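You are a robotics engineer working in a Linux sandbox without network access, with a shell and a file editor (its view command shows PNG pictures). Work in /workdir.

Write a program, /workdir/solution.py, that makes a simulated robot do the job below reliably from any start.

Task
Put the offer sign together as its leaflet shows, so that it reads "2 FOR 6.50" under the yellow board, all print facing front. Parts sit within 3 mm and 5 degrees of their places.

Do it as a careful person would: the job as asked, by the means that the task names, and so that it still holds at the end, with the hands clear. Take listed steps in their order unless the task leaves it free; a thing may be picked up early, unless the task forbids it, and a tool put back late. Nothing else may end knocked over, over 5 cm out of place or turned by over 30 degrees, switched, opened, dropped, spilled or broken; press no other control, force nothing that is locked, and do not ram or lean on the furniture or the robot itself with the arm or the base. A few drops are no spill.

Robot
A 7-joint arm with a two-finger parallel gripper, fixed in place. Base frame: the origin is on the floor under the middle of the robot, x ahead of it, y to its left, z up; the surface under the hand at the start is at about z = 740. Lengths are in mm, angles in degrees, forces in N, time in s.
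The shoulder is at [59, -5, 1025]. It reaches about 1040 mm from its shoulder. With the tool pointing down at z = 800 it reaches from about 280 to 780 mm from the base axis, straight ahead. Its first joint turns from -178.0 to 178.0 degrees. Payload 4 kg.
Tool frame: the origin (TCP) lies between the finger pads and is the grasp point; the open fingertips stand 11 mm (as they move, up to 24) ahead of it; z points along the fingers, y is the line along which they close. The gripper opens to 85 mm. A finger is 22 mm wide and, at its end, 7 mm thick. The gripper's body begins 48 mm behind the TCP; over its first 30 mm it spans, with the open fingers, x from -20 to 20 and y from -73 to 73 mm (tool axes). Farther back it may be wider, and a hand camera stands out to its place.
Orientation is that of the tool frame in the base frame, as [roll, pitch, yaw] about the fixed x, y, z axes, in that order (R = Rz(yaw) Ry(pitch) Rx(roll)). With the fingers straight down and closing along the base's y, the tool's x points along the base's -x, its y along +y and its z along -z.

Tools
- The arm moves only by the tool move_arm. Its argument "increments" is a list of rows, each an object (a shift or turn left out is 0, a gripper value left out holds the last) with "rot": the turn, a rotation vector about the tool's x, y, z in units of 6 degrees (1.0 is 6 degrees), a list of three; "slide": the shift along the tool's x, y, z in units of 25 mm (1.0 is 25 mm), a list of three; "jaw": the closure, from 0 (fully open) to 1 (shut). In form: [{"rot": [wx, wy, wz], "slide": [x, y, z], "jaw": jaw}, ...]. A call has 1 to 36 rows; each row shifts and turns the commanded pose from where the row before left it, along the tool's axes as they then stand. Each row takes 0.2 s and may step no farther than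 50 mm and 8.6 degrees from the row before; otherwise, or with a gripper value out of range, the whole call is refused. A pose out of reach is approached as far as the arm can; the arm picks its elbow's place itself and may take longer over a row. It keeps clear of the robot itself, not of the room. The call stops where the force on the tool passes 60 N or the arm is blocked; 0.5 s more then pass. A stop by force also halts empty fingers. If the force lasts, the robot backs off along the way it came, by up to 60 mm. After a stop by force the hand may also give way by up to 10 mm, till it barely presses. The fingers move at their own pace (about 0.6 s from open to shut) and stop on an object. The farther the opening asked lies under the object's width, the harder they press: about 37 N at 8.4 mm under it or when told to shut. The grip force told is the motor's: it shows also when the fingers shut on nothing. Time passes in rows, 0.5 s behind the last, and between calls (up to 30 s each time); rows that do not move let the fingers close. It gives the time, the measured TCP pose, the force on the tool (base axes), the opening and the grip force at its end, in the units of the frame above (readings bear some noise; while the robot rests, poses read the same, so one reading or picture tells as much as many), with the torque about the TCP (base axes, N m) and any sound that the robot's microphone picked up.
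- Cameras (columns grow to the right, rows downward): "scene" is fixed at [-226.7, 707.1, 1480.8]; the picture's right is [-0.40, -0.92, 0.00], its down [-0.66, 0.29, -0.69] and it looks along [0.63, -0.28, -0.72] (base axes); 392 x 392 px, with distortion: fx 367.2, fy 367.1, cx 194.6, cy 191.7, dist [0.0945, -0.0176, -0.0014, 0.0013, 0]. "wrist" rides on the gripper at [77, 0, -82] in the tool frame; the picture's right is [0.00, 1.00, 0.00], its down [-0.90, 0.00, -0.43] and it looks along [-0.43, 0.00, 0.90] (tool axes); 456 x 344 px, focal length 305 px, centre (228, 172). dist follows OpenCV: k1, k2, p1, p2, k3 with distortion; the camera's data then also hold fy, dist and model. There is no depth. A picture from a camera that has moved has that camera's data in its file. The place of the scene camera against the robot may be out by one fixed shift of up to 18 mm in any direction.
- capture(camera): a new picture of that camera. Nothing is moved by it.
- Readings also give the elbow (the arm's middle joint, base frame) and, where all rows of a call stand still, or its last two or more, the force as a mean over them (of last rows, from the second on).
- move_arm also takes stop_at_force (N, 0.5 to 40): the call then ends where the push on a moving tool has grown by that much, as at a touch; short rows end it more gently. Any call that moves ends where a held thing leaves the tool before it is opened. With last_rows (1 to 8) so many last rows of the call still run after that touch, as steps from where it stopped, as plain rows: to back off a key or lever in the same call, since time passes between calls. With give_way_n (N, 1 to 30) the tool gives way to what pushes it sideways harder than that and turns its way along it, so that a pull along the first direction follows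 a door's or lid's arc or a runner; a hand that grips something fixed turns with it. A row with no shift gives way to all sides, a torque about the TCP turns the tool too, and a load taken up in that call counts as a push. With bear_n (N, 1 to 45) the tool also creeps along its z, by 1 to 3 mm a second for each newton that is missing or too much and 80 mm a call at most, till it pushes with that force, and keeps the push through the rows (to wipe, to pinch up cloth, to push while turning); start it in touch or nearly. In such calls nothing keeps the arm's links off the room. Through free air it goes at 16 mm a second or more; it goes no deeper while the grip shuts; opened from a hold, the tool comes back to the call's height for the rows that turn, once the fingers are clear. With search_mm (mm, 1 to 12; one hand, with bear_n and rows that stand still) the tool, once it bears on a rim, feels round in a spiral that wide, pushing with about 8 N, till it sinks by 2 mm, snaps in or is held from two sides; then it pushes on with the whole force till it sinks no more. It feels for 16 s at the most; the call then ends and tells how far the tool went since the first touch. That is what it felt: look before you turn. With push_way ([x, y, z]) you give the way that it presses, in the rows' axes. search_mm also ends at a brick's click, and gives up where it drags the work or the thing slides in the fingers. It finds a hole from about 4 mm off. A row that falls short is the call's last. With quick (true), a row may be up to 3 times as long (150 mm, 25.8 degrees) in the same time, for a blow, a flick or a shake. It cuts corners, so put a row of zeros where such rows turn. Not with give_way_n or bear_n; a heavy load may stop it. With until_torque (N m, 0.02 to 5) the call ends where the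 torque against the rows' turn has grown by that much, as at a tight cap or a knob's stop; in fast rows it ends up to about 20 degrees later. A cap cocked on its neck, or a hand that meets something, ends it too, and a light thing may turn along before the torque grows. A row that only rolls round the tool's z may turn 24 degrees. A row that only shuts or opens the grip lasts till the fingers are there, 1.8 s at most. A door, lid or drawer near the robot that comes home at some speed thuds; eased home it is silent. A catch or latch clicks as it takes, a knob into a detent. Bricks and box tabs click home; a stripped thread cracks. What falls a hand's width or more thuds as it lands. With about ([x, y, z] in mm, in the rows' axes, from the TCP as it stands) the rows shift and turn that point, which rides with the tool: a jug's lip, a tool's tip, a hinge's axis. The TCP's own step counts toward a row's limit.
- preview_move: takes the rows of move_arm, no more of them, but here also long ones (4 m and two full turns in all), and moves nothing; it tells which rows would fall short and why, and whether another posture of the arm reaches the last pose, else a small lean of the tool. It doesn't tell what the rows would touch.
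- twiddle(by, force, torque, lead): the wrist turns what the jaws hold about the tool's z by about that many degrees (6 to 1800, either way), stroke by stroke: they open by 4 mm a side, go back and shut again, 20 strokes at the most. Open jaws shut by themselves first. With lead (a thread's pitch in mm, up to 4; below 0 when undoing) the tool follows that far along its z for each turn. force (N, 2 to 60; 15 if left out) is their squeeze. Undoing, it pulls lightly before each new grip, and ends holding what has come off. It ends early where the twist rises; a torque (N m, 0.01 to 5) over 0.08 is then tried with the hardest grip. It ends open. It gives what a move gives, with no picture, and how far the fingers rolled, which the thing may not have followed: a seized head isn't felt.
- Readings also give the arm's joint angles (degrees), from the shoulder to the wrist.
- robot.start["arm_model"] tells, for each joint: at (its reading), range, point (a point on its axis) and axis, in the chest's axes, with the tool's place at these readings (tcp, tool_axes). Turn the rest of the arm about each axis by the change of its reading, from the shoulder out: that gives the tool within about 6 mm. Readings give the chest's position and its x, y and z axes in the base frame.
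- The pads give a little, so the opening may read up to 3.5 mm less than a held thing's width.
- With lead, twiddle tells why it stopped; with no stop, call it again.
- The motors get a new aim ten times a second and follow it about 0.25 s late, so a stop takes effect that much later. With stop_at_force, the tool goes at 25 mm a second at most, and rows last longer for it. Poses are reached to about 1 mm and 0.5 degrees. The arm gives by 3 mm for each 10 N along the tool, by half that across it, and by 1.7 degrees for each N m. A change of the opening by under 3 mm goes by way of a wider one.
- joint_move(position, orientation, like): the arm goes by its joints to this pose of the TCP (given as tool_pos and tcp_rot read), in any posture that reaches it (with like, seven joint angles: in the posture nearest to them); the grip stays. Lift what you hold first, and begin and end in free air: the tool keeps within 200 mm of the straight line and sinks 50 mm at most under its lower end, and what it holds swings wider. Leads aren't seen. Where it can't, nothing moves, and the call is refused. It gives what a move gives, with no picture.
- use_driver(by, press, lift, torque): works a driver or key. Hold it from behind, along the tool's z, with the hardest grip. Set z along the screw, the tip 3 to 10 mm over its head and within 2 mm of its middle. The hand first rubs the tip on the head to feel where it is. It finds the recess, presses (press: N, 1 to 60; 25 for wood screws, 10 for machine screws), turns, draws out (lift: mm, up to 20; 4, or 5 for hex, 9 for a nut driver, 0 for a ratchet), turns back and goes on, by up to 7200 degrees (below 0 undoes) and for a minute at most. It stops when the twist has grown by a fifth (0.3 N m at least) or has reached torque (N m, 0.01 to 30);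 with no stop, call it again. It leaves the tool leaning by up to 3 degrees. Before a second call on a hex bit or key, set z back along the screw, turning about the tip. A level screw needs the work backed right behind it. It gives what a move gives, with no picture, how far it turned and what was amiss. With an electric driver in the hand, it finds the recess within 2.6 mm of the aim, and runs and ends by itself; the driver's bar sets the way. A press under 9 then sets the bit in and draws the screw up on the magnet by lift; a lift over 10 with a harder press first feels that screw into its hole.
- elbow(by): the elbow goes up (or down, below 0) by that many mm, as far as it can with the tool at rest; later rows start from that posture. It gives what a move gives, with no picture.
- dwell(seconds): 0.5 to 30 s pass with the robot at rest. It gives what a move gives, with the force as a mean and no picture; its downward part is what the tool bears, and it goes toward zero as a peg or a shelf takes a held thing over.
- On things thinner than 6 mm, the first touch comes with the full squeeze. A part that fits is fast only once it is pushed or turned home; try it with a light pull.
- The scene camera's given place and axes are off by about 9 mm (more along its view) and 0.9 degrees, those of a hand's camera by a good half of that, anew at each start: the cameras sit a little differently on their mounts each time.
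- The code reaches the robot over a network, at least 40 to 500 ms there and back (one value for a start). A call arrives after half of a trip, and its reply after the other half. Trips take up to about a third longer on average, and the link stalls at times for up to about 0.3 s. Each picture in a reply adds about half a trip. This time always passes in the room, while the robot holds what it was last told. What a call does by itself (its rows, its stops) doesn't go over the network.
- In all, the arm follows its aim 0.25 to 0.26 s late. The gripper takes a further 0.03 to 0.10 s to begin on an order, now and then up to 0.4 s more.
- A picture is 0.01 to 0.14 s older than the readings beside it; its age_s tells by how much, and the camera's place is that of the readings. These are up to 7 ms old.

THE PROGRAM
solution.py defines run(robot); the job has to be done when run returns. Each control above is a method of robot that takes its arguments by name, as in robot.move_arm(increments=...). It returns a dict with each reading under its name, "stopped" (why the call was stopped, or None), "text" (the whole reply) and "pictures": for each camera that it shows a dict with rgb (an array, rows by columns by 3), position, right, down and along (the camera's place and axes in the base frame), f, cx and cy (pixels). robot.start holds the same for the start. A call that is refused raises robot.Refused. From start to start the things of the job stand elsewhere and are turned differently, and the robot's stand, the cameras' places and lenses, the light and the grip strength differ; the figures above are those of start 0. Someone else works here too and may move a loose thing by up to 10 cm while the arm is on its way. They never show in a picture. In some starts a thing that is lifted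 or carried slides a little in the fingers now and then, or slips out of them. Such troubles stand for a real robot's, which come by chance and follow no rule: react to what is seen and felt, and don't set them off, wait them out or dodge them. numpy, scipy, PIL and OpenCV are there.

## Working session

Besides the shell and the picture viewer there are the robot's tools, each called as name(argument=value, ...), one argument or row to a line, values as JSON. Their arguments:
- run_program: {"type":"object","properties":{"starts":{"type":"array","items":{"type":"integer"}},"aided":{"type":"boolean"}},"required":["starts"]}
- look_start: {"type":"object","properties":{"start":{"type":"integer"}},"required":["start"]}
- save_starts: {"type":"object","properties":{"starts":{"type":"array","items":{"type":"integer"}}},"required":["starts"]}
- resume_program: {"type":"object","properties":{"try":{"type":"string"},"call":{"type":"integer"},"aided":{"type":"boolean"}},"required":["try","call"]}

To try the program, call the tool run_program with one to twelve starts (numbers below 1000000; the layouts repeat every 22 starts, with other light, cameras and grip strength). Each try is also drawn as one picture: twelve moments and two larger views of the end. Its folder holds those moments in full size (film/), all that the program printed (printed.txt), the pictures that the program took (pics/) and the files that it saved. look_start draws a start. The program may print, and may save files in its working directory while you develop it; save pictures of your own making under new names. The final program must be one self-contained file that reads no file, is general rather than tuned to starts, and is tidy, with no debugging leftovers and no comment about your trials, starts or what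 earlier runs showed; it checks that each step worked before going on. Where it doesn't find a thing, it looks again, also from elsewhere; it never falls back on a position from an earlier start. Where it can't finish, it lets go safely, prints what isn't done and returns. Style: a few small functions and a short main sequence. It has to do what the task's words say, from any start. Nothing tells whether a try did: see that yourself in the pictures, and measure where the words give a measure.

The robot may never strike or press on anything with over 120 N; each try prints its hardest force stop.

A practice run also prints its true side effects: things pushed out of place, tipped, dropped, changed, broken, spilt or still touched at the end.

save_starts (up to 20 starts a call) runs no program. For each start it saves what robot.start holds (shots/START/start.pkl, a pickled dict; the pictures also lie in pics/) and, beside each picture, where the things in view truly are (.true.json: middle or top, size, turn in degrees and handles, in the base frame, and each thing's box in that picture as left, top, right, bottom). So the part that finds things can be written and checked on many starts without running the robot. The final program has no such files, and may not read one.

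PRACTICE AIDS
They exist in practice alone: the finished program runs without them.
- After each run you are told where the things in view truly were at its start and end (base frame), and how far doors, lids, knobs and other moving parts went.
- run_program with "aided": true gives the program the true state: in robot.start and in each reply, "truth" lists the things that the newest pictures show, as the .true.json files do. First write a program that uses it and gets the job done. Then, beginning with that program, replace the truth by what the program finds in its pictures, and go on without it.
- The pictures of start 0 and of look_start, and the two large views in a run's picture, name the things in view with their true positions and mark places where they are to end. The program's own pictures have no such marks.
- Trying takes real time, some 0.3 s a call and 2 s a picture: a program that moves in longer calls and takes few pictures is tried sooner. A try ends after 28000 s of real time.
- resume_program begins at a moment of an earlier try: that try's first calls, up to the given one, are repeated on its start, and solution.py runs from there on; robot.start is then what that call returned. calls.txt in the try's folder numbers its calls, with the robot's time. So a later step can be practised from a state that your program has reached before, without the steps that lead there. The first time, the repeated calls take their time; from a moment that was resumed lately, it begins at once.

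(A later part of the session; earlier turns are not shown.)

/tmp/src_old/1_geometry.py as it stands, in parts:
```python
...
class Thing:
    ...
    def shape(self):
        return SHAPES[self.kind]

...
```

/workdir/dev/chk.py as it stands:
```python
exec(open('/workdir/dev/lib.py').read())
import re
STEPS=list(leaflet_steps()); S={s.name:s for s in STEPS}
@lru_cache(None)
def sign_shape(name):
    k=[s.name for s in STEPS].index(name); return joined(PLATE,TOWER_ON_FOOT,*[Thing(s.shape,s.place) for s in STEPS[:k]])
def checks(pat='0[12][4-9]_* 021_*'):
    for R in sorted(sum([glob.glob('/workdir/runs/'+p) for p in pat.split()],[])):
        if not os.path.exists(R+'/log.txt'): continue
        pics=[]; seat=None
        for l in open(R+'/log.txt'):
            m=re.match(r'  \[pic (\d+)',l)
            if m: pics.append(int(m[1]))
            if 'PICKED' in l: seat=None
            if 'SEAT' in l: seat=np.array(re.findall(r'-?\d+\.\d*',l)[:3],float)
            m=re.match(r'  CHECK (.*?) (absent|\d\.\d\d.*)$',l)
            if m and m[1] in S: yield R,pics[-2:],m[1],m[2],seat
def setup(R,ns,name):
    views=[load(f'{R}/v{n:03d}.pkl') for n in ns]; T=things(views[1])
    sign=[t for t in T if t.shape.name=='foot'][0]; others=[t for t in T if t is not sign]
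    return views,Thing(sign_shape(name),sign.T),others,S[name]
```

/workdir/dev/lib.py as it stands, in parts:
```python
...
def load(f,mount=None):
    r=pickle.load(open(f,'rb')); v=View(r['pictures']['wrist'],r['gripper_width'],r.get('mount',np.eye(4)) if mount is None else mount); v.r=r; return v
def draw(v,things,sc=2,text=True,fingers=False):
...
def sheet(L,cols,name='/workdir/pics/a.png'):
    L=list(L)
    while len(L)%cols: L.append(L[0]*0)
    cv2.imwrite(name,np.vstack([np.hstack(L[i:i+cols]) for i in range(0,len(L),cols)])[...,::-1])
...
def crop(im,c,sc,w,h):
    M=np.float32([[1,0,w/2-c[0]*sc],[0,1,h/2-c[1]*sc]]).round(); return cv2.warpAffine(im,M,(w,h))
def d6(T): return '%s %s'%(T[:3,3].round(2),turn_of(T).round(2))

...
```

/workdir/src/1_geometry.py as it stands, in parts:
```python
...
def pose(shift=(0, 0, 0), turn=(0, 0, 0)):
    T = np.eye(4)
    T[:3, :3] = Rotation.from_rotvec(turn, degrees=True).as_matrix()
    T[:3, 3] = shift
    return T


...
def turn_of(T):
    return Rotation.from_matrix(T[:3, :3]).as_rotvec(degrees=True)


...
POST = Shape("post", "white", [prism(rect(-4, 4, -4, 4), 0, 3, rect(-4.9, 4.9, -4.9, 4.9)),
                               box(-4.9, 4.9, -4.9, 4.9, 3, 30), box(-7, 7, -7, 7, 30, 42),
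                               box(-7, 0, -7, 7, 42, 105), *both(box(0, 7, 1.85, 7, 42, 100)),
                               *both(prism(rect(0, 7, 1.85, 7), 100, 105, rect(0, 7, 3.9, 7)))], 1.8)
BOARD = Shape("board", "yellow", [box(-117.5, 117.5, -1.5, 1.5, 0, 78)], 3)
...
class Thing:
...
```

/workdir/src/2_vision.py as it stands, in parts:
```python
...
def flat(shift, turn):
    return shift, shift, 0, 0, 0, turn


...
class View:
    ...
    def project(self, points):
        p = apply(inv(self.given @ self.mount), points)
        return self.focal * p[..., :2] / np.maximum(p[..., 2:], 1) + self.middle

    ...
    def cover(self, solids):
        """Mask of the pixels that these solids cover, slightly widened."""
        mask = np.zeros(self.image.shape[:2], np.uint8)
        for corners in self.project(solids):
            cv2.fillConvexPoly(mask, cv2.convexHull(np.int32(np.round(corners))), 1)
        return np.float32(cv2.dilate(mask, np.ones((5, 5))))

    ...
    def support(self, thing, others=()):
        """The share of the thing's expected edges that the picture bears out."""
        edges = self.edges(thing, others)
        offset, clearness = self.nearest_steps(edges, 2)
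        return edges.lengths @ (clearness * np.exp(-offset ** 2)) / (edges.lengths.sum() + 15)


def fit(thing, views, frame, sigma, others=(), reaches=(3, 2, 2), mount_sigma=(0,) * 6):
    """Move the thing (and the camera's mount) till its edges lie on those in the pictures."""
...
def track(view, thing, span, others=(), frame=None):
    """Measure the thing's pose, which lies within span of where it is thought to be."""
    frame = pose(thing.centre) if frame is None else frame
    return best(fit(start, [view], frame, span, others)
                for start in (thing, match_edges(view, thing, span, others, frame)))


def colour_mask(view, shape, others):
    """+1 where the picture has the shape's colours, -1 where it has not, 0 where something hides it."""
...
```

```bash
cd /workdir && cat > dev/c1.py <<'EOF'
exec(open('/workdir/dev/chk.py').read())
def coloured(view, thing, others=()):
    mask = colour_mask(view, thing.shape, ())
    inside = cv2.erode(view.cover(thing.solids), np.ones((7, 7)))
    return (mask * inside).sum() / (abs(mask * inside).sum() + 10)
out=[]
part_i=int(sys.argv[1])
for k,(R,ns,name,res,seat) in enumerate(checks()):
    if k%2!=part_i: continue
    try: views,sign,others,step=setup(R,ns,name)
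    except Exception as e: print('ERR',R,ns,e); continue
    part=Thing(step.shape,sign.T@step.place)
    sign=track(views[1],sign,flat(8,2),others+[part],part.T)
    nominal=Thing(step.shape,sign.T@step.place); th=others+[sign]
    span=(6*(step.shape is not BOARD), 0.4, 8, 0.5, 1, 1.5)
    tr=(track_post if step.shape is POST else track)(views[0],nominal,span,th)
    row=dict(R=R[-12:],ns=ns,name=name,res=res,seat=seat,sign=sign.score)
    for tag,st in (('nom',nominal),('tr',tr)):
        p=fit(st,views,pose(st.centre),(1,1,1,1,1,1),th)
        row[tag]=([v.support(p,th) for v in views],[coloured(v,p) for v in views],pose(-step.shape.centre)@inv(nominal.T)@p.T@pose(step.shape.centre))
    out.append(row)
pickle.dump(out,open(f'/tmp/c1_{part_i}.pkl','wb'))
EOF
(time python3 dev/c1.py 0) 2>&1 | tail -5 & (python3 dev/c1.py 1 | tail -5); wait
cat > /tmp/s1.py <<'EOF'
exec(open('/workdir/dev/lib.py').read())
rows=sorted(sum([pickle.load(open(f'/tmp/c1_{i}.pkl','rb')) for i in (0,1)],[]),key=lambda r:(r['R'],r['ns']))
for r in rows:
    n,t=r['nom'],r['tr']
    if r['res']=='absent' or min(n[0])<.55 or min(n[1])<.3 or norm(n[2][:3,3]-t[2][:3,3])>1.5:
        print(r['R'],r['ns'][0],r['name'],r['res'][:4],r['seat'],'| nom',np.array(n[0]),np.array(n[1]),n[2][:3,3].round(1),'| tr',np.array(t[0]),np.array(t[1]),t[2][:3,3].round(1),turn_of(t[2]).round())
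print(len(rows))
EOF
python3 /tmp/s1.py
```

```text
real	0m27.859s
user	0m26.536s
sys	0m0.435s
015_start181 36 2 abse None | nom [0.29 0.23] [-0.97 -1.  ] [ 0.6  0.1 -0.2] | tr [0.39 0.08] [-0.97 -1.  ] [-4.8 -2.6 -3.9] [-0. -0.  0.]
015_start181 54 2 abse None | nom [0.23 0.23] [-0.98 -1.  ] [0.5 0.3 0.6] | tr [0.3  0.17] [-0.98 -1.  ] [-5.6 -3.  -0.4] [ 0. -0. -0.]
015_start181 72 2 abse None | nom [0.34 0.22] [-0.97 -1.  ] [ 0.5 -0.1  0.8] | tr [0.4  0.19] [-0.97 -1.  ] [-0.3 -0.7  3.7] [ 0.  1. -1.]
015_start181 88 2 abse None | nom [0.14 0.25] [-0.98 -1.  ] [ 0.6 -0.2 -0.2] | tr [0.22 0.07] [-0.98 -1.  ] [-6.3 -5.1 -6. ] [ 1.  0. -0.]
015_start181 104 2 abse None | nom [0.43 0.24] [-0.97 -1.  ] [0.5 0.5 1. ] | tr [0.44 0.33] [-0.97 -1.  ] [0.5 0.5 3.3] [ 0. -0.  0.]
015_start182 35 2 abse None | nom [0.   0.23] [ 0. -1.] [ 0.4  0.1 -0.2] | tr [0.   0.23] [ 0. -1.] [ 0.4  0.1 -0.2] [-0. -0. -0.]
015_start182 46 2 0.78 [ 0.2 -0.1  0.5] | nom [0.08 0.78] [-0.01  0.91] [0.  0.  0.2] | tr [0.26 0.2 ] [0.19 0.77] [2.  2.1 7.4] [ 0.  0. -1.]
015_start182 58 FOR 0.53 None | nom [0.  0.2] [ 0.   -0.83] [-0.1  0.6 -0.4] | tr [0.  0.2] [ 0.   -0.83] [-0.1  0.6 -0.4] [-0. -0.  0.]
015_start182 69 FOR 0.57 None | nom [0.   0.19] [ 0.   -0.83] [-0.1  0.5 -0.2] | tr [0.   0.19] [ 0.   -0.83] [-0.1  0.5 -0.2] [-0. -0.  0.]
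015_start182 80 FOR abse None | nom [0.   0.18] [ 0.   -0.84] [-0.1  0.3 -0.4] | tr [0.   0.18] [ 0.   -0.84] [-0.1  0.3 -0.4] [-0. -0. -0.]
015_start182 84 FOR 0.79 [-0.4 -0.4  1.2] | nom [0.12 0.8 ] [0.76 1.  ] [ 0.5 -0.4  0. ] | tr [0.25 0.27] [0.76 0.91] [ 0.2  0.4 -5. ] [-1.  0. -3.]
015_start182 88 6. 0.66 [0.  0.3 0.3] | nom [0.21 0.67] [0.72 0.99] [ 0.6 -0.1 -0.2] | tr [0.35 0.13] [0.68 0.78] [4.2 3.1 7.1] [-0. -2. -3.]
015_start182 102 5 abse None | nom [0.   0.27] [ 0.   -0.75] [-0.2  0.4 -0.2] | tr [0.   0.27] [ 0.   -0.75] [-0.2  0.4 -0.2] [-0.  0.  0.]
015_start182 114 5 0.74 [-0.9 -0.   0.4] | nom [0.15 0.74] [0.69 0.99] [-0.1 -0.2  0.3] | tr [0.27 0.17] [0.69 0.78] [2.1 2.5 7.5] [-0. -0. -1.]
015_start182 129 0 abse None | nom [0.   0.25] [ 0.   -0.78] [-0.3  0.   0.1] | tr [0.   0.25] [ 0.   -0.78] [-0.3  0.   0.1] [ 0.  0. -0.]
015_start182 134 0 abse [3.9 0.6 0.5] | nom [0.23 0.45] [0.63 0.94] [-0.3  0.9  1. ] | tr [0.24 0.08] [0.61 0.88] [ 2.5  1.6 -4.1] [ 0. -0.  1.]
015_start182 135 0 0.50 [3.9 0.6 0.5] | nom [0.44 0.45] [0.94 0.94] [-0.4 -0.1 -0.4] | tr [0.68 0.69] [0.98 0.97] [4.3 1.7 1.6] [-0.  0. -1.]
015_start182 147 end piece abse None | nom [0.   0.19] [0.   0.09] [-0.1  0.4 -0.1] | tr [0.   0.19] [0.   0.09] [-0.1  0.4 -0.1] [-0.  0.  0.]
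015_start182 155 end piece 0.66 [0.4 0.5 4.5] | nom [0.23 0.17] [0.01 0.48] [-0.6  0.1 -0.9] | tr [0.27 0.2 ] [-0.04  0.5 ] [-0.9 -0.  -2. ] [ 0.  1. -4.]
015_start182 158 end piece 0.61 [-0.1 -0.   4.6] | nom [0.18 0.37] [0.24 0.8 ] [ 0.1  1.2 -0.4] | tr [0.2  0.24] [0.21 0.82] [ 1.1  2.4 -5. ] [0. 0. 3.]
015_start182 162 end piece 0.68 [-0.3 -0.   4.7] | nom [0.23 0.2 ] [-0.01  0.51] [-0.3  0.1 -1. ] | tr [0.3  0.33] [0.01 0.42] [-1.6 -1.1  2.6] [ 0.  0. -4.]
015_start182 165 end piece 0.70 [-0.2 -0.1  5. ] | nom [0.3  0.24] [-0.    0.48] [-0.7 -0.  -1.3] | tr [0.3  0.23] [-0.01  0.48] [-0.7 -0.2 -1.8] [-1. -0. -1.]
015_start182 168 end piece 0.62 [-0.2 -0.3  5.4] | nom [0.29 0.21] [0.03 0.48] [-0.6  1.  -0.6] | tr [0.2  0.38] [0.3  0.79] [5.  2.6 1. ] [ 0. -0.  1.]
015_start182 171 end piece 0.67 [-0.7 -0.2  5.3] | nom [0.26 0.23] [-0.03  0.5 ] [-0.3  0.6  0. ] | tr [0.27 0.23] [-0.04  0.5 ] [-0.3  0.5 -0.1] [-0.  1.  0.]
015_start182 181 end piece 0.64 [-0.7 -0.2  5.3] | nom [0.   0.25] [0.   0.49] [-0.5  0.3 -0.6] | tr [0.   0.25] [0.   0.49] [-0.5  0.3 -0.6] [0. 0. 0.]
015_start182 184 end piece 0.64 [-0.5  0.5  5.6] | nom [0.23 0.23] [-0.03  0.49] [-0.5  0.1 -1.3] | tr [0.31 0.32] [-0.    0.42] [-1.8 -1.1  2.6] [ 0.  0. -4.]
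015_start182 187 end piece 0.67 [-0.1 -0.3  4.8] | nom [0.26 0.22] [0.   0.49] [-0.7  0.5 -0.9] | tr [0.24 0.21] [0.  0.5] [-0.6  0.3 -1.6] [-0. -0. -1.]
015_start182 190 end piece 0.65 [-0.1 -0.5  4.7] | nom [0.25 0.22] [-0.01  0.49] [-0.7  0.6 -0.7] | tr [0.2  0.41] [0.28 0.79] [5.  2.8 1.6] [ 0. -0.  2.]
015_start182 193 end piece 0.66 [ 2.5 -0.1  5.3] | nom [0.08 0.42] [-0.53  0.79] [0.1 1.4 0.3] | tr [0.23 0.18] [-0.13  0.74] [4.5 2.8 8.7] [-1.  1. -2.]
015_start182 196 end piece 0.64 [-0.6 -0.3  4.1] | nom [0.25 0.19] [-0.05  0.49] [-0.4  0.8 -0.3] | tr [0.31 0.05] [-0.05  0.62] [ 2.1  1.7 -5.6] [-0.  0.  2.]
015_start182 199 end piece 0.65 [-0.3  0.3  5. ] | nom [0.15 0.36] [0.25 0.78] [ 0.   1.3 -0.3] | tr [0.23 0.13] [0.39 0.83] [3.1 2.5 1. ] [-1.  0. -2.]
015_start182 209 end piece 0.62 [-0.3  0.3  5. ] | nom [0.  0.2] [0.   0.48] [-0.4  0.6 -0.9] | tr [0.  0.2] [0.   0.48] [-0.4  0.6 -0.9] [-0. -0.  0.]
015_start182 213 end piece 0.67 [-0.4  0.1  5.1] | nom [0.26 0.2 ] [0.01 0.5 ] [-0.3  0.5 -0.5] | tr [0.35 0.06] [0.01 0.6 ] [ 1.7  2.  -5.3] [ 0. -0.  3.]
015_start182 216 end piece 0.65 [-0.4  0.6  5. ] | nom [0.22 0.16] [-0.04  0.5 ] [-0.4 -0.2 -1.6] | tr [0.31 0.3 ] [-0.    0.42] [-1.8 -1.5  2.5] [-0.  0. -4.]
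015_start182 219 end piece 0.64 [-0.9 -0.1  5.4] | nom [0.28 0.15] [-0.03  0.5 ] [-0.1 -0.2 -0. ] | tr [0.3 0.3] [-0.01  0.43] [-1.1 -0.9  3.3] [-0. -0. -2.]
015_start182 222 end piece 0.67 [ 0.  -0.2  4.8] | nom [0.26 0.24] [-0.01  0.49] [-0.3  0.5 -1. ] | tr [0.25 0.24] [-0.02  0.49] [-0.3  0.4 -1.4] [-0. -0. -1.]
015_start182 226 end piece 0.64 [-1.1  0.4  4.8] | nom [0.29 0.14] [-0.03  0.5 ] [-0.2 -0.4 -0.5] | tr [0.3  0.35] [0.01 0.44] [-1.2 -1.4  2.8] [-0.  1. -3.]
015_start182 229 end piece 0.60 [-0.6  0.5  5.1] | nom [0.21 0.17] [-0.05  0.49] [-0.3  0.  -1.1] | tr [0.31 0.2 ] [-0.03  0.47] [-0.8 -0.5  0.2] [ 0.  1. -3.]
015_start182 239 end piece abse [-0.6  0.5  5.1] | nom [0.   0.17] [0.   0.49] [-0.3  0.1 -0.6] | tr [0.   0.17] [0.   0.49] [-0.3  0.1 -0.6] [0. 0. 0.]
015_start182 262 end piece 0.70 [-0.6  0.5  5.1] | nom [0.   0.24] [0.   0.49] [-0.3  0.7 -1. ] | tr [0.   0.24] [0.   0.49] [-0.3  0.7 -1. ] [-0. -0. -0.]
015_start182 266 end piece 0.65 [-0.4 -0.2  4.4] | nom [0.2  0.22] [-0.02  0.5 ] [-0.2  0.6 -0.8] | tr [0.22 0.22] [-0.06  0.49] [-0.6  0.3 -1.8] [ 0.  1. -5.]
015_start182 269 end piece 0.67 [-0.6 -0.2  5.3] | nom [0.29 0.2 ] [-0.01  0.5 ] [-0.2  0.5 -0.2] | tr [0.34 0.08] [-0.04  0.57] [ 1.1  1.5 -4.1] [0. 1. 3.]
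015_start182 272 end piece 0.64 [-0.6  0.1  4.3] | nom [0.21 0.18] [-0.03  0.52] [-0.1  0.7 -0.5] | tr [0.18 0.4 ] [0.31 0.79] [5.1 2.2 6.8] [ 0. -2.  4.]
015_start182 275 end piece 0.65 [-0.1 -0.3  5. ] | nom [0.26 0.17] [-0.02  0.5 ] [-0.4  0.1 -1.2] | tr [0.28 0.18] [-0.04  0.5 ] [-0.6 -0.1 -2. ] [-0.  1. -3.]
015_start182 278 end piece 0.64 [-0.4  0.6  4.6] | nom [0.21 0.21] [-0.05  0.47] [-0.7  0.1 -1.1] | tr [0.27 0.05] [-0.03  0.61] [ 1.9  1.6 -6.2] [0. 0. 3.]
015_start182 281 end piece 0.62 [-0.6  0.4  4.8] | nom [0.2  0.22] [-0.03  0.5 ] [-0.3  0.9 -0.6] | tr [0.17 0.58] [0.33 0.8 ] [5.3 3.2 7.6] [1. 0. 1.]
015_start184 45 2 abse None | nom [0.   0.21] [ 0. -1.] [-0.1 -0.1  0. ] | tr [0.   0.21] [ 0. -1.] [-0.1 -0.1  0. ] [-0. -1. -0.]
015_start184 68 2 0.72 [-0.   0.1 -0. ] | nom [0.18 0.69] [0.15 0.9 ] [-0.2 -0.2 -0.1] | tr [0.24 0.3 ] [0.31 0.63] [-0.3 -0.2  9.7] [-1. -1.  1.]
015_start184 80 FOR 0.53 None | nom [0.   0.24] [ 0.   -0.84] [-0.2  0.1 -0.3] | tr [0.   0.24] [ 0.   -0.84] [-0.2  0.1 -0.3] [-0. -0.  0.]
015_start184 91 FOR 0.57 None | nom [0.  0.2] [ 0.   -0.84] [-0.   0.4  0.1] | tr [0.  0.2] [ 0.   -0.84] [-0.   0.4  0.1] [-0. -0. -0.]
015_start184 102 FOR 0.58 None | nom [0.   0.22] [ 0.   -0.84] [-0.2  0.2 -0.3] | tr [0.   0.22] [ 0.   -0.84] [-0.2  0.2 -0.3] [-0. -0. -0.]
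015_start184 113 FOR 0.57 None | nom [0.  0.2] [ 0.   -0.84] [-0.3 -0.2 -0.2] | tr [0.  0.2] [ 0.   -0.84] [-0.3 -0.2 -0.2] [ 0. -0.  0.]
015_start184 124 FOR 0.57 None | nom [0.   0.22] [ 0.   -0.84] [-0.1  0.4 -0.1] | tr [0.   0.22] [ 0.   -0.84] [-0.1  0.4 -0.1] [-0.  0. -0.]
015_start193 57 2 abse None | nom [0.   0.26] [ 0. -1.] [ 0.4 -0.  -0.1] | tr [0.   0.26] [ 0. -1.] [ 0.4 -0.  -0.1] [ 0. -0.  1.]
015_start193 64 2 0.73 [0.2 0.1 1.2] | nom [0.2  0.71] [-0.07  0.91] [-0.  -0.4  0.6] | tr [0.29 0.6 ] [-0.03  0.89] [ 0.4 -1.4  2.1] [-0. -1. -3.]
015_start193 86 FOR 0.67 None | nom [0.   0.69] [0. 1.] [ 0.4 -0.2 -0.5] | tr [0.   0.69] [0. 1.] [ 0.4 -0.2 -0.5] [-1. -0.  0.]
015_start193 98 6. abse None | nom [0.   0.19] [ 0.   -0.79] [0.4 0.7 0.5] | tr [0.   0.19] [ 0.   -0.79] [0.4 0.7 0.5] [-0. -0.  0.]
015_start193 112 6. abse None | nom [0.   0.19] [ 0.  -0.8] [0.3 0.6 0.3] | tr [0.   0.19] [ 0.  -0.8] [0.3 0.6 0.3] [-0. -0.  0.]
015_start193 116 6. 0.67 [0.3 0.3 1.1] | nom [0.25 0.65] [0.65 0.97] [ 0.4  0.3 -0.7] | tr [0.4  0.15] [0.61 0.62] [4.4 4.3 5.3] [-0. -0. -1.]
015_start193 129 5 0.53 None | nom [0.   0.17] [ 0.   -0.76] [-0.4  0.7  0.6] | tr [0.   0.17] [ 0.   -0.76] [-0.4  0.7  0.6] [-0. -0.  0.]
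015_start193 145 5 0.55 None | nom [0.   0.25] [ 0.   -0.77] [-0.3  0.8  0.8] | tr [0.   0.25] [ 0.   -0.77] [-0.3  0.8  0.8] [-0. -0. -0.]
015_start193 162 5 0.53 None | nom [0.   0.21] [ 0.   -0.76] [-0.2  0.6  0.6] | tr [0.   0.21] [ 0.   -0.76] [-0.2  0.6  0.6] [-0. -0.  0.]
018_start200 36 2 abse None | nom [0.34 0.22] [-1. -1.] [0.4 0.2 0.5] | tr [0.34 0.21] [-1. -1.] [0.4 0.3 0.8] [ 0. -0. -0.]
018_start200 66 FOR abse None | nom [0.37 0.19] [0.31 0.42] [-0.4 -0.  -0.3] | tr [0.34 0.19] [0.31 0.42] [-0.4 -0.  -0.1] [ 0. -0. -0.]
018_start200 98 FOR abse [ 36.1 -79.7  -0.3] | nom [0.41 0.2 ] [-0.51 -0.81] [-0.3  0.2  0.2] | tr [0.41 0.19] [-0.5  -0.81] [-0.2  0.2  1.1] [ 0.  0. -0.]
018_start201 39 2 abse None | nom [0.24 0.15] [-1. -1.] [-0.2  0.6  0.3] | tr [0.26 0.21] [-1. -1.] [0.1 0.7 3.3] [-0.  0.  2.]
018_start201 61 2 abse None | nom [0.26 0.17] [-1. -1.] [-0.3 -0.4  0.1] | tr [0.25 0.15] [-1. -1.] [0.9 1.4 5.6] [-0. -0.  2.]
018_start201 82 2 abse None | nom [0.24 0.15] [-1. -1.] [-0.4  0.7  0.2] | tr [0.26 0.24] [-1. -1.] [0.1 0.5 3.3] [-1.  1.  2.]
018_start201 106 2 abse None | nom [0.33 0.16] [-1. -1.] [-0.5  0.1 -0. ] | tr [0.3  0.17] [-1. -1.] [-0.3  0.1  1.1] [-0.  1.  1.]
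018_start203 37 2 abse None | nom [0.22 0.27] [-1. -1.] [0.2 0.6 0.3] | tr [0.23 0.2 ] [-1. -1.] [ 0.3  0.6 -3.7] [ 0. -1.  1.]
018_start203 56 FOR abse None | nom [0.3  0.19] [-0.54 -0.84] [0.5 0.4 0.7] | tr [0.3  0.19] [-0.54 -0.84] [0.5 0.3 0.6] [ 0. -0.  1.]
018_start203 80 5 abse None | nom [0.31 0.12] [-0.34 -0.73] [-0.6  0.8  0.6] | tr [0.4  0.17] [-0.33 -0.77] [0.5 0.2 5.9] [-2.  1.  1.]
018_start203 109 end piece abse None | nom [0.23 0.28] [0.28 0.29] [-0.2  0.7  1.1] | tr [0.27 0.22] [0.29 0.24] [1.1 0.7 5.4] [-0. -1.  3.]
018_start203 134 left post abse None | nom [0.22 0.07] [-0.99 -0.99] [0.3 1.5 0.3] | tr [0.28 0.09] [-0.99 -0.99] [2.1 1.4 1.2] [   2.   -0. -178.]
018_start203 149 left post abse None | nom [0.25 0.1 ] [-0.99 -0.99] [1.7 1.4 0.2] | tr [0.35 0.03] [-0.99 -0.99] [3.9 1.4 5.9] [  1.  -1. -88.]
018_start203 164 left post abse None | nom [0.23 0.07] [-0.99 -0.99] [0.9 1.6 0.2] | tr [0.28 0.03] [-0.99 -0.99] [4.2 1.2 8.7] [-1. -1. 92.]
018_start203 179 left post abse None | nom [0.19 0.07] [-0.99 -0.99] [0.6 1.5 0.2] | tr [0.28 0.03] [-0.99 -0.99] [3.5 1.2 4.6] [-1. -1. 92.]
018_start203 194 left post abse None | nom [0.21 0.12] [-0.99 -0.99] [1.6 1.4 0.3] | tr [0.25 0.03] [-0.99 -0.99] [4.6 0.4 8.3] [  1.  -0. -89.]
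018_start205 37 2 abse None | nom [0.29 0.15] [-1. -1.] [ 0.   0.1 -0.4] | tr [0.28 0.15] [-1. -1.] [-0.   0.1 -0.5] [-0. -0.  2.]
018_start205 68 FOR 0.54 [-0.   0.5  1. ] | nom [0.77 0.53] [1. 1.] [ 0.5 -0.6  1.1] | tr [0.77 0.54] [1. 1.] [ 0.5 -0.6  1.1] [ 1.  0. -0.]
019_start207 68 end piece abse None | nom [0.24 0.29] [0.33 0.24] [-0.3 -0.1  0.1] | tr [0.33 0.26] [0.26 0.2 ] [-0.3 -0.1  3.2] [-1. -0.  1.]
019_start207 95 left post abse None | nom [0.26 0.12] [-0.83 -0.54] [1.  1.6 0.1] | tr [0.35 0.06] [-0.96 -0.78] [-6.7  0.6  1.1] [ 0. -1. 92.]
019_start208 62 end piece abse None | nom [0.35 0.32] [0.35 0.23] [ 0.1 -0.1  0.8] | tr [0.43 0.26] [0.29 0.2 ] [ 0.2 -0.4  4. ] [ 0. -1.  0.]
019_start208 92 left post abse None | nom [0.12 0.2 ] [-0.99 -0.99] [1.5 1.8 0.1] | tr [0.12 0.2 ] [-0.99 -0.99] [2.8 0.8 2.3] [  1.   1. 179.]
019_start208 113 left post 0.65 [-1.2  0.3  0.5] | nom [0.82 0.65] [-0.63 -0.25] [-0.5 -0.1  0.6] | tr [0.85 0.65] [-0.62 -0.25] [-0.4 -0.   0.7] [ 0. -0. -1.]
019_start208 119 right post 0.79 [-0.2 -0.3 -1.1] | nom [0.78 0.83] [-0.75 -0.25] [-0.3 -0.   0.8] | tr [0.79 0.82] [-0.75 -0.25] [-0.3  0.   1. ] [-0. -0.  0.]
019_start208 132 board abse None | nom [0.16 0.24] [-1.   -0.98] [-0.2  0.1  0.4] | tr [0.39 0.24] [-1.   -0.99] [-0.3  0.   9.3] [-1. -0.  0.]
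019_start209 47 2 abse None | nom [0.17 0.28] [-1.   -0.99] [-0.3  0.2  0.1] | tr [0.22 0.11] [-1. -1.] [4.7 2.3 8.9] [-0.  1.  1.]
019_start209 68 2 abse None | nom [0.21 0.29] [-1. -1.] [-0.3  0.   0.2] | tr [0.23 0.18] [-1. -1.] [4.6 1.4 9. ] [-1.  0.  0.]
019_start209 91 2 abse None | nom [0.19 0.27] [-1.   -0.99] [-0.   0.2  0.3] | tr [0.23 0.12] [-1. -1.] [4.7 2.  9. ] [-1.  0.  1.]
019_start209 114 2 abse None | nom [0.19 0.27] [-1.   -0.99] [-0.3 -0.1  0.5] | tr [0.22 0.17] [-1. -1.] [4.9 1.4 9.6] [-1.  0. -0.]
019_start210 54 5 abse None | nom [0.24 0.3 ] [-0.77 -0.28] [-0.9 -0.6  0.7] | tr [0.4  0.08] [-0.59 -0.35] [-4.9 -5.2 -7.6] [-0. -0. -0.]
019_start210 91 left post 0.74 [ 0.2  0.3 -0.6] | nom [0.85 0.74] [-0.62 -0.26] [-0.   0.1  0.4] | tr [0.85 0.74] [-0.62 -0.26] [-0.   0.1  0.4] [ 0. -0. -0.]
019_start210 104 right post abse None | nom [0.15 0.31] [-0.8  -0.99] [-0.7 -1.3 -0.1] | tr [0.19 0.3 ] [-0.84 -0.99] [ 7.8  0.2 10.8] [ -0.  -0. -91.]
019_start210 124 right post 0.81 [-0.5  0.3 -3.3] | nom [0.81 0.84] [-0.68 -0.26] [ 0.7  0.3 -0.2] | tr [0.81 0.84] [-0.68 -0.26] [ 0.7  0.3 -0.3] [-0.  0. -0.]
019_start210 137 board abse None | nom [0.16 0.21] [-1.   -0.99] [-0.5 -0.6  0.4] | tr [0.4  0.22] [-1.   -0.99] [-0.  -0.2  8.7] [ 0. -0. -0.]
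019_start210 153 board abse None | nom [0.18 0.21] [-1.   -0.99] [-0.3 -0.7  0.6] | tr [0.41 0.23] [-1.   -0.99] [-0.  -0.6  9.7] [ 0. -0. -0.]
019_start210 167 board abse [ 0.1  2.2 19.9] | nom [0.25 0.77] [0.41 0.94] [-0.2 -0.2  0.3] | tr [0.37 0.76] [0.53 0.93] [-0.6  0.7  6. ] [ 1. -0.  0.]
019_start210 169 board abse [ 0.1  2.2 19.9] | nom [0.23 0.66] [0.41 0.94] [-0.2  0.1  0.3] | tr [0.38 0.73] [0.54 0.92] [-0.6  0.6  6.7] [ 1. -0. -0.]
021_start222 70 left post 0.67 [ 0.5  0.  -0.5] | nom [0.84 0.67] [-0.59 -0.3 ] [ 0.1 -0.3  0.5] | tr [0.85 0.67] [-0.59 -0.3 ] [ 0.  -0.3  0.6] [-0.  0. -1.]
021_start222 75 right post 0.70 [-1.4  0.6 -1.9] | nom [0.79 0.7 ] [-0.6  -0.27] [-1.9  0.6  0.5] | tr [0.79 0.7 ] [-0.6  -0.27] [-1.9  0.5  0.7] [-0. -0. -1.]
021_start224 72 left post 0.66 [-0.3  0.2 -0.8] | nom [0.75 0.66] [-0.64 -0.19] [-0.9 -0.1  0.3] | tr [0.75 0.66] [-0.64 -0.19] [-1.  -0.1  0.4] [ 0. -0.  0.]
021_start224 77 right post 0.73 [ 1.2 -0.3  0.2] | nom [0.8  0.75] [-0.64 -0.28] [ 0.9 -0.6  0.7] | tr [0.81 0.73] [-0.64 -0.34] [ 0.9 -0.6  0.9] [-0.  0. -0.]
021_start226 71 0 0.55 [-0.  -0.1  1.6] | nom [0.54 0.75] [0.99 1.  ] [ 1.2 -0.4  0.8] | tr [0.55 0.72] [0.99 1.  ] [1.2 0.1 1.1] [ 1.  0. -0.]
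021_start226 84 left post 0.54 [-1.  -0.   0.2] | nom [0.6  0.54] [-0.71 -0.3 ] [-0.2 -0.2  0.3] | tr [0.61 0.54] [-0.7  -0.31] [-0.3 -0.1  0.6] [-0. -0.  0.]
021_start226 89 right post 0.70 [-0.5  0.2 -0.1] | nom [0.74 0.7 ] [-0.57 -0.23] [-0.5  0.6  0.1] | tr [0.74 0.7 ] [-0.57 -0.27] [-0.6  0.6  0.1] [ 0.  0. -0.]
021_start228 40 2 abse None | nom [0.19 0.31] [-1. -1.] [ 0.1 -0.4  0.9] | tr [0.36 0.16] [-1. -1.] [  3.8   2.7 -10.9] [ 0.  0. -0.]
021_start228 56 2 abse None | nom [0.15 0.27] [-1. -1.] [ 0.  -0.5  0.4] | tr [0.39 0.14] [-1. -1.] [  5.6   2.7 -11.5] [ 0. -0.  0.]
021_start228 78 2 abse [-287.1  -52.9   -1.2] | nom [0.2  0.29] [-1. -1.] [ 0.4 -0.6  1.2] | tr [0.41 0.14] [-1. -1.] [  5.6   2.6 -11.1] [ 0. -0.  0.]
021_start228 126 end piece abse None | nom [0.26 0.3 ] [0.29 0.26] [ 0.3 -0.1 -0.4] | tr [0.29 0.27] [0.18 0.21] [ 0.5 -0.1  3.9] [ 1.  1. -2.]
021_start228 142 end piece abse None | nom [0.21 0.33] [0.29 0.27] [0.4 0.  0. ] | tr [0.28 0.32] [0.2  0.24] [0.9 0.3 4.1] [ 1.  1. -2.]
021_start228 155 left post 0.72 [ 0.2 -0.3 -1.7] | nom [0.87 0.72] [-0.67 -0.34] [-0.6 -0.  -0. ] | tr [0.87 0.72] [-0.67 -0.33] [-0.6 -0.   0. ] [-0.  0.  0.]
021_start228 160 right post 0.74 [ 0.7  0.7 -1.4] | nom [0.87 0.74] [-0.57 -0.21] [-0.2  0.3 -0.1] | tr [0.87 0.74] [-0.57 -0.21] [-0.3  0.3 -0.1] [0. 0. 0.]
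021_start229 36 FOR 0.53 [0.1 0.1 0.9] | nom [0.53 0.8 ] [1. 1.] [0.4 0.1 0.5] | tr [0.53 0.79] [1. 1.] [0.4 0.2 0.4] [ 0. -0.  0.]
021_start229 92 left post 0.64 [ 0.2 -0.1 -1.5] | nom [0.75 0.64] [-0.59 -0.24] [ 0.1 -0.2  0.8] | tr [0.79 0.64] [-0.59 -0.24] [ 0.3 -0.2  1. ] [ 0.  0. -1.]
021_start229 97 right post 0.78 [ 0.2 -0.5 -0.7] | nom [0.78 0.79] [-0.66 -0.24] [-0.5 -0.3 -0.3] | tr [0.78 0.79] [-0.65 -0.23] [-0.5 -0.3 -0.2] [-0. -0.  0.]
024_start232 63 left post 0.75 [ 0.1  0.6 -1.4] | nom [0.82 0.75] [-0.6  -0.23] [-0.5  0.  -0. ] | tr [0.81 0.75] [-0.6  -0.23] [-0.5 -0.  -0. ] [ 0. -0. -0.]
024_start232 68 right post 0.85 [-0.2 -0.4  0.1] | nom [0.87 0.85] [-0.66 -0.28] [-0.1 -0.4  0.1] | tr [0.9  0.85] [-0.66 -0.28] [-0.  -0.3  0.2] [-0. -0.  1.]
024_start233 69 left post 0.66 [-0.5 -0.1  0.3] | nom [0.72 0.66] [-0.57 -0.14] [ 0.1 -0.2  0.7] | tr [0.73 0.66] [-0.57 -0.14] [ 0.1 -0.2  0.8] [ 0.  0. -0.]
024_start233 74 right post 0.79 [ 0.2 -0.3  0.6] | nom [0.79 0.82] [-0.58 -0.17] [-0.  -0.6  0.5] | tr [0.79 0.81] [-0.58 -0.17] [-0.1 -0.6  0.6] [-0. -0. -0.]
024_start234 45 6. abse [-0.2  0.2  2. ] | nom [0.41 0.5 ] [1. 1.] [-0.1 -1.1  0.3] | tr [0.73 0.15] [0.97 0.75] [2.6 3.  4.6] [0. 0. 0.]
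024_start234 47 6. abse [-0.2  0.2  2. ] | nom [0.58 0.52] [1. 1.] [ 0.9 -1.1  0.3] | tr [0.8  0.19] [0.99 0.87] [2.4 1.7 3.2] [-0.  0. -0.]
024_start234 68 6. abse [-0.2  0.2  2. ] | nom [0.58 0.52] [1. 1.] [ 0.9 -1.   0.6] | tr [0.7  0.16] [0.95 0.66] [1.8 4.  5.8] [ 1.  0. -0.]
024_start234 97 left post 0.70 [-0.9  0.5  0.8] | nom [0.81 0.72] [-0.65 -0.28] [-0.3 -0.4  0.7] | tr [0.84 0.7 ] [-0.65 -0.28] [-0.3 -0.3  0.9] [0. 0. 0.]
024_start234 103 right post 0.75 [0.8 0.3 0. ] | nom [0.8  0.75] [-0.63 -0.18] [-0.2  0.5  0.5] | tr [0.81 0.75] [-0.6  -0.19] [-0.2  0.5  1. ] [ 0. -0.  1.]
024_start234 112 board 0.65 [-0.8 -0.  -2.5] | nom [0.57 0.93] [0.95 0.94] [ 0.4 -0.3 -2.2] | tr [0.95 0.94] [1.   0.96] [ 0.1 -1.1  1.8] [-1.  0. -0.]
024_start235 75 left post 0.63 [-0.1 -0.2 -0.6] | nom [0.81 0.63] [-0.55 -0.28] [0.3 0.1 0.6] | tr [0.81 0.63] [-0.55 -0.27] [0.2 0.1 0.7] [-0.  0. -1.]
024_start235 80 right post 0.69 [-0.   0.2 -0.6] | nom [0.78 0.69] [-0.56 -0.15] [-0.5  0.1  0.7] | tr [0.78 0.69] [-0.55 -0.15] [-0.5  0.1  0.9] [0. 0. 0.]
024_start236 60 left post 0.70 [-0.9 -0.1  0.3] | nom [0.82 0.71] [-0.72 -0.2 ] [ 0.2 -0.1  0.4] | tr [0.82 0.7 ] [-0.72 -0.2 ] [ 0.2 -0.1  0.5] [ 0. -0.  1.]
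024_start236 65 right post 0.70 [-0.7  0.2  2.1] | nom [0.82 0.7 ] [-0.64 -0.22] [ 0.2 -0.   0.6] | tr [0.81 0.7 ] [-0.64 -0.22] [ 0.2 -0.   0.7] [-0.  0. -1.]
024_start237 44 6. 0.55 [-0.7 -0.   1.1] | nom [0.54 0.81] [0.98 1.  ] [-0.   0.1  0.7] | tr [0.55 0.8 ] [0.98 1.  ] [-0.  -0.   0.8] [-1.  0.  0.]
024_start237 82 end piece abse [ -81.7 -138.6    8.2] | nom [0.06 0.23] [0.42 0.26] [-0.5  0.1 -0.4] | tr [0.26 0.19] [0.66 0.53] [ 2.6  2.  -7.1] [-0. -0.  1.]
024_start237 107 left post 0.70 [-0.  -0.3 -0.6] | nom [0.84 0.7 ] [-0.62 -0.25] [ 0.  -0.4  0.6] | tr [0.84 0.7 ] [-0.62 -0.25] [ 0.1 -0.4  0.6] [ 0.  0. -0.]
024_start237 112 right post 0.66 [ 0.8 -0.2  0.1] | nom [0.75 0.67] [-0.75 -0.22] [ 0.9 -0.4  0.7] | tr [0.76 0.66] [-0.74 -0.22] [ 0.9 -0.3  0.9] [-0. -0.  0.]
024_start238 43 6. 0.51 [0.1 0.4 1.4] | nom [0.46 0.71] [0.99 1.  ] [0.9 0.  1. ] | tr [0.51 0.67] [1.   0.99] [1.1 0.6 0.8] [ 2. -1.  0.]
024_start238 49 5 abse [0.4 0.5 1.1] | nom [0.45 0.72] [1. 1.] [-0.2  0.3  1.3] | tr [0.45 0.72] [1. 1.] [-0.2  0.1  1.5] [-0. -0.  0.]
024_start238 51 5 abse [0.4 0.5 1.1] | nom [0.4  0.71] [0.99 1.  ] [-0.1  0.1  0.9] | tr [0.44 0.73] [0.99 1.  ] [-0.1  0.1  1.9] [-0.  0.  0.]
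024_start238 74 5 abse [0.4 0.5 1.1] | nom [0.47 0.72] [0.99 1.  ] [-0.   0.1  1.5] | tr [0.48 0.71] [0.99 1.  ] [-0.   0.1  1.6] [-0.  0. -0.]
024_start238 92 5 abse [0.4 0.5 1.1] | nom [0.47 0.7 ] [1. 1.] [-0.2  0.2  1.2] | tr [0.47 0.7 ] [1. 1.] [-0.2  0.2  1.3] [-0.  0. -0.]
024_start238 110 5 0.49 [0.4 0.5 1.1] | nom [0.48 0.69] [0.98 1.  ] [-0.3  0.1  1. ] | tr [0.49 0.69] [0.98 1.  ] [-0.3  0.   1. ] [-1.  0.  0.]
024_start238 118 0 abse [-0.9  0.4  1. ] | nom [0.46 0.74] [0.98 1.  ] [-1.  -0.1  0.7] | tr [0.47 0.73] [0.98 1.  ] [-1.1 -0.3  0.8] [-1. -0.  0.]
024_start238 120 0 0.49 [-0.9  0.4  1. ] | nom [0.48 0.7 ] [0.99 1.  ] [-1.  -0.2  0.7] | tr [0.49 0.69] [0.98 1.  ] [-1.1 -0.4  0.9] [-1.  0.  1.]
024_start238 136 left post 0.62 [-0.5  0.3 -0. ] | nom [0.74 0.63] [-0.6  -0.22] [-0.1 -0.   0.5] | tr [0.74 0.62] [-0.58 -0.22] [-0.1 -0.   0.6] [ 0.  0. -0.]
024_start238 141 right post 0.67 [-0.5  0.4  0.4] | nom [0.7  0.68] [-0.65 -0.29] [-0.5  0.3  0.8] | tr [0.7  0.67] [-0.64 -0.3 ] [-0.5  0.3  0.9] [-0.  0. -0.]
024_start239 38 FOR 0.53 [-0.1  0.2  0.9] | nom [0.53 0.81] [1. 1.] [0.1 0.5 1.2] | tr [0.53 0.81] [1. 1.] [0.1 0.5 1.2] [ 1.  0. -0.]
024_start239 42 6. 0.50 [-0.1  0.4  0.7] | nom [0.5  0.76] [1. 1.] [0.2 0.3 0.9] | tr [0.5  0.75] [1. 1.] [0.3 0.4 1. ] [ 0. -0.  0.]
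024_start239 49 5 0.51 [0.4 0.3 1.2] | nom [0.54 0.71] [0.98 1.  ] [-1.3  0.1  0.3] | tr [0.51 0.69] [0.97 0.99] [-1.4 -0.3  0.7] [-1.  0.  0.]
024_start239 67 left post 0.63 [ 0.4 -0.1 -1.6] | nom [0.71 0.63] [-0.59 -0.28] [-0.2 -0.3  0.5] | tr [0.72 0.63] [-0.59 -0.28] [-0.2 -0.3  0.6] [ 0.  0. -1.]
024_start239 72 right post 0.63 [-0.7 -0.2 -0.4] | nom [0.62 0.76] [-0.7  -0.24] [-0.7 -0.2  0.4] | tr [0.63 0.75] [-0.69 -0.23] [-0.7 -0.1  0.8] [-0.  0. -1.]
024_start240 68 left post 0.72 [-0.7  0.2 -1.4] | nom [0.86 0.72] [-0.59 -0.22] [ 0.3 -0.1  0.7] | tr [0.86 0.72] [-0.59 -0.22] [ 0.3 -0.1  0.7] [ 0. -0. -0.]
024_start240 73 right post 0.73 [ 0.4 -0.4 -1.6] | nom [0.73 0.82] [-0.72 -0.21] [-0.3 -0.3  0.6] | tr [0.73 0.81] [-0.72 -0.21] [-0.3 -0.2  0.8] [-0. -0. -0.]
024_start241 66 left post 0.71 [ 0.  -0.2 -1. ] | nom [0.85 0.71] [-0.64 -0.25] [-0.  -0.1  0.4] | tr [0.86 0.71] [-0.64 -0.26] [ 0.1 -0.1  0.4] [ 0.  0. -1.]
024_start241 71 right post 0.78 [-0.7 -0.4  0.2] | nom [0.85 0.78] [-0.69 -0.22] [-0.6 -0.2 -0. ] | tr [0.86 0.78] [-0.69 -0.22] [-0.6 -0.2  0. ] [-0.  0. -0.]
295
```

```bash
cd /workdir && cat > dev/c2.py <<'EOF'
exec(open('/workdir/dev/chk.py').read())
L=[]
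for R,ns,name in [('024_start234',[45,46],'6.'),('024_start238',[49,50],'5')]:
    views,sign,others,step=setup('/workdir/runs/'+R,ns,name)
    part=Thing(step.shape,sign.T@step.place); s0=sign
    sign=track(views[1],sign,flat(8,2),others+[part],part.T)
    print('sign',sign.score,d6(inv(s0.T)@sign.T), 'in v0', views[0].support(sign,others+[part]))
    nominal=Thing(step.shape,sign.T@step.place); th=others+[sign]
    for v in views:
        L.append(crop(draw(v,[nominal,sign],4,False),v.project(nominal.centre),4,800,600))
sheet(L,2)
EOF
python3 dev/c2.py; grep -n "pic 4[3-9] " -A4 runs/024_start234/log.txt | cut -c1-170 | head -60
```

```text
sign 0.7497087641408209 [-1.04 -0.53  0.  ] [ 0.  0. -0.] in v0 0.5383341530503364
sign 0.742066087473063 [ 0.39 -0.19 -0.  ] [0.   0.   0.11] in v0 0.29167647924673046
133:  [pic 43 call 149 t=393] q [  94.   58.   52.   61.  -43.   78. -104.]
134-    track 6. 0.73 [-1.6  0.2  1.8] [-0.2 -0.1 -0.2]
135-    track foot 0.85 [-0.2  0.6  0. ] [0. 0. 0.]
136-    shift [-0.01 -0.07  0.  ]
137-  move True {'step': 3, 'stop_at_force': 4} err [-0.  -0.8 -0. ] [ 0.2 -0.1 -0.1] F [-0.1, -1.3, 1.0] Tq [0.02, -0.03, -0.05] w 21.9  call 151
--
140:  [pic 44 call 156 t=405] q [  84.   52.   24.   60.  -20.   71. -116.]
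141-    track 6. 0.75 [-0.1 -0.1  0.2] [-0.1 -0.1 -0.1]
142-    track foot 0.81 [ 0.1 -0.   0. ] [ 0.  0. -0.]
143-    shift [-0.   -0.08  0.  ]
144-  move True {'step': 3, 'stop_at_force': 4} err [-0.4  0.2  0.6] [-0.1 -0.   0. ] F [-0.3, -0.6, -0.1] Tq [-0.01, 0.03, -0.03] w 21.9  call 158
--
149:  [pic 45 call 167 t=435] q [ 56.  55. -42.  66.  31.  74. 121.]
150-  elbow [ 65.  50. -21.  66.  14.  70. 132.] 
151:  [pic 46 call 170 t=441] q [69. 46. -1. 67. -6. 64. 59.]
152-    track foot 0.75 [-1.  -0.5  0. ] [ 0.  0. -0.]
153-    track block44 0.65 [2.5 3.6 5.2] [ 0.3 -0.1  0.3]
154-  CHECK 6. absent
155:  [pic 47 call 172 t=445] q [ 65.  50. -21.  67.  14.  69. 132.]
156:  [pic 48 call 174 t=449] q [68. 46. -2. 67. -5. 64. 59.]
157-    track foot 0.75 [0.3 0.2 0. ] [ 0.  0. -0.]
158-    track block44 0.75 [2.1 2.7 4.4] [0.  0.1 0.1]
159-  CHECK 6. absent
160-  PATCHES near [238. 593. 779.] [[238.0, 423.0, 783.0], [338.0, 328.0, 775.0]]
161:  [pic 49 call 176 t=457] q [  99.   37.   55.  104.  -31.   59. -100.]
162-  elbow [  77.   29.   19.  103.   -7.   52. -122.] 
163-  [pic 50 call 179 t=463] q [ 61.  34.  -5.  93.   8.  50. -48.]
164-  [pic 51 call 181 t=467] q [ 50.  38. -32.  93.  21.  52.  24.]
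165-  elbow [ 63.  34. -11.  93.   4.  50.  38.] 
```

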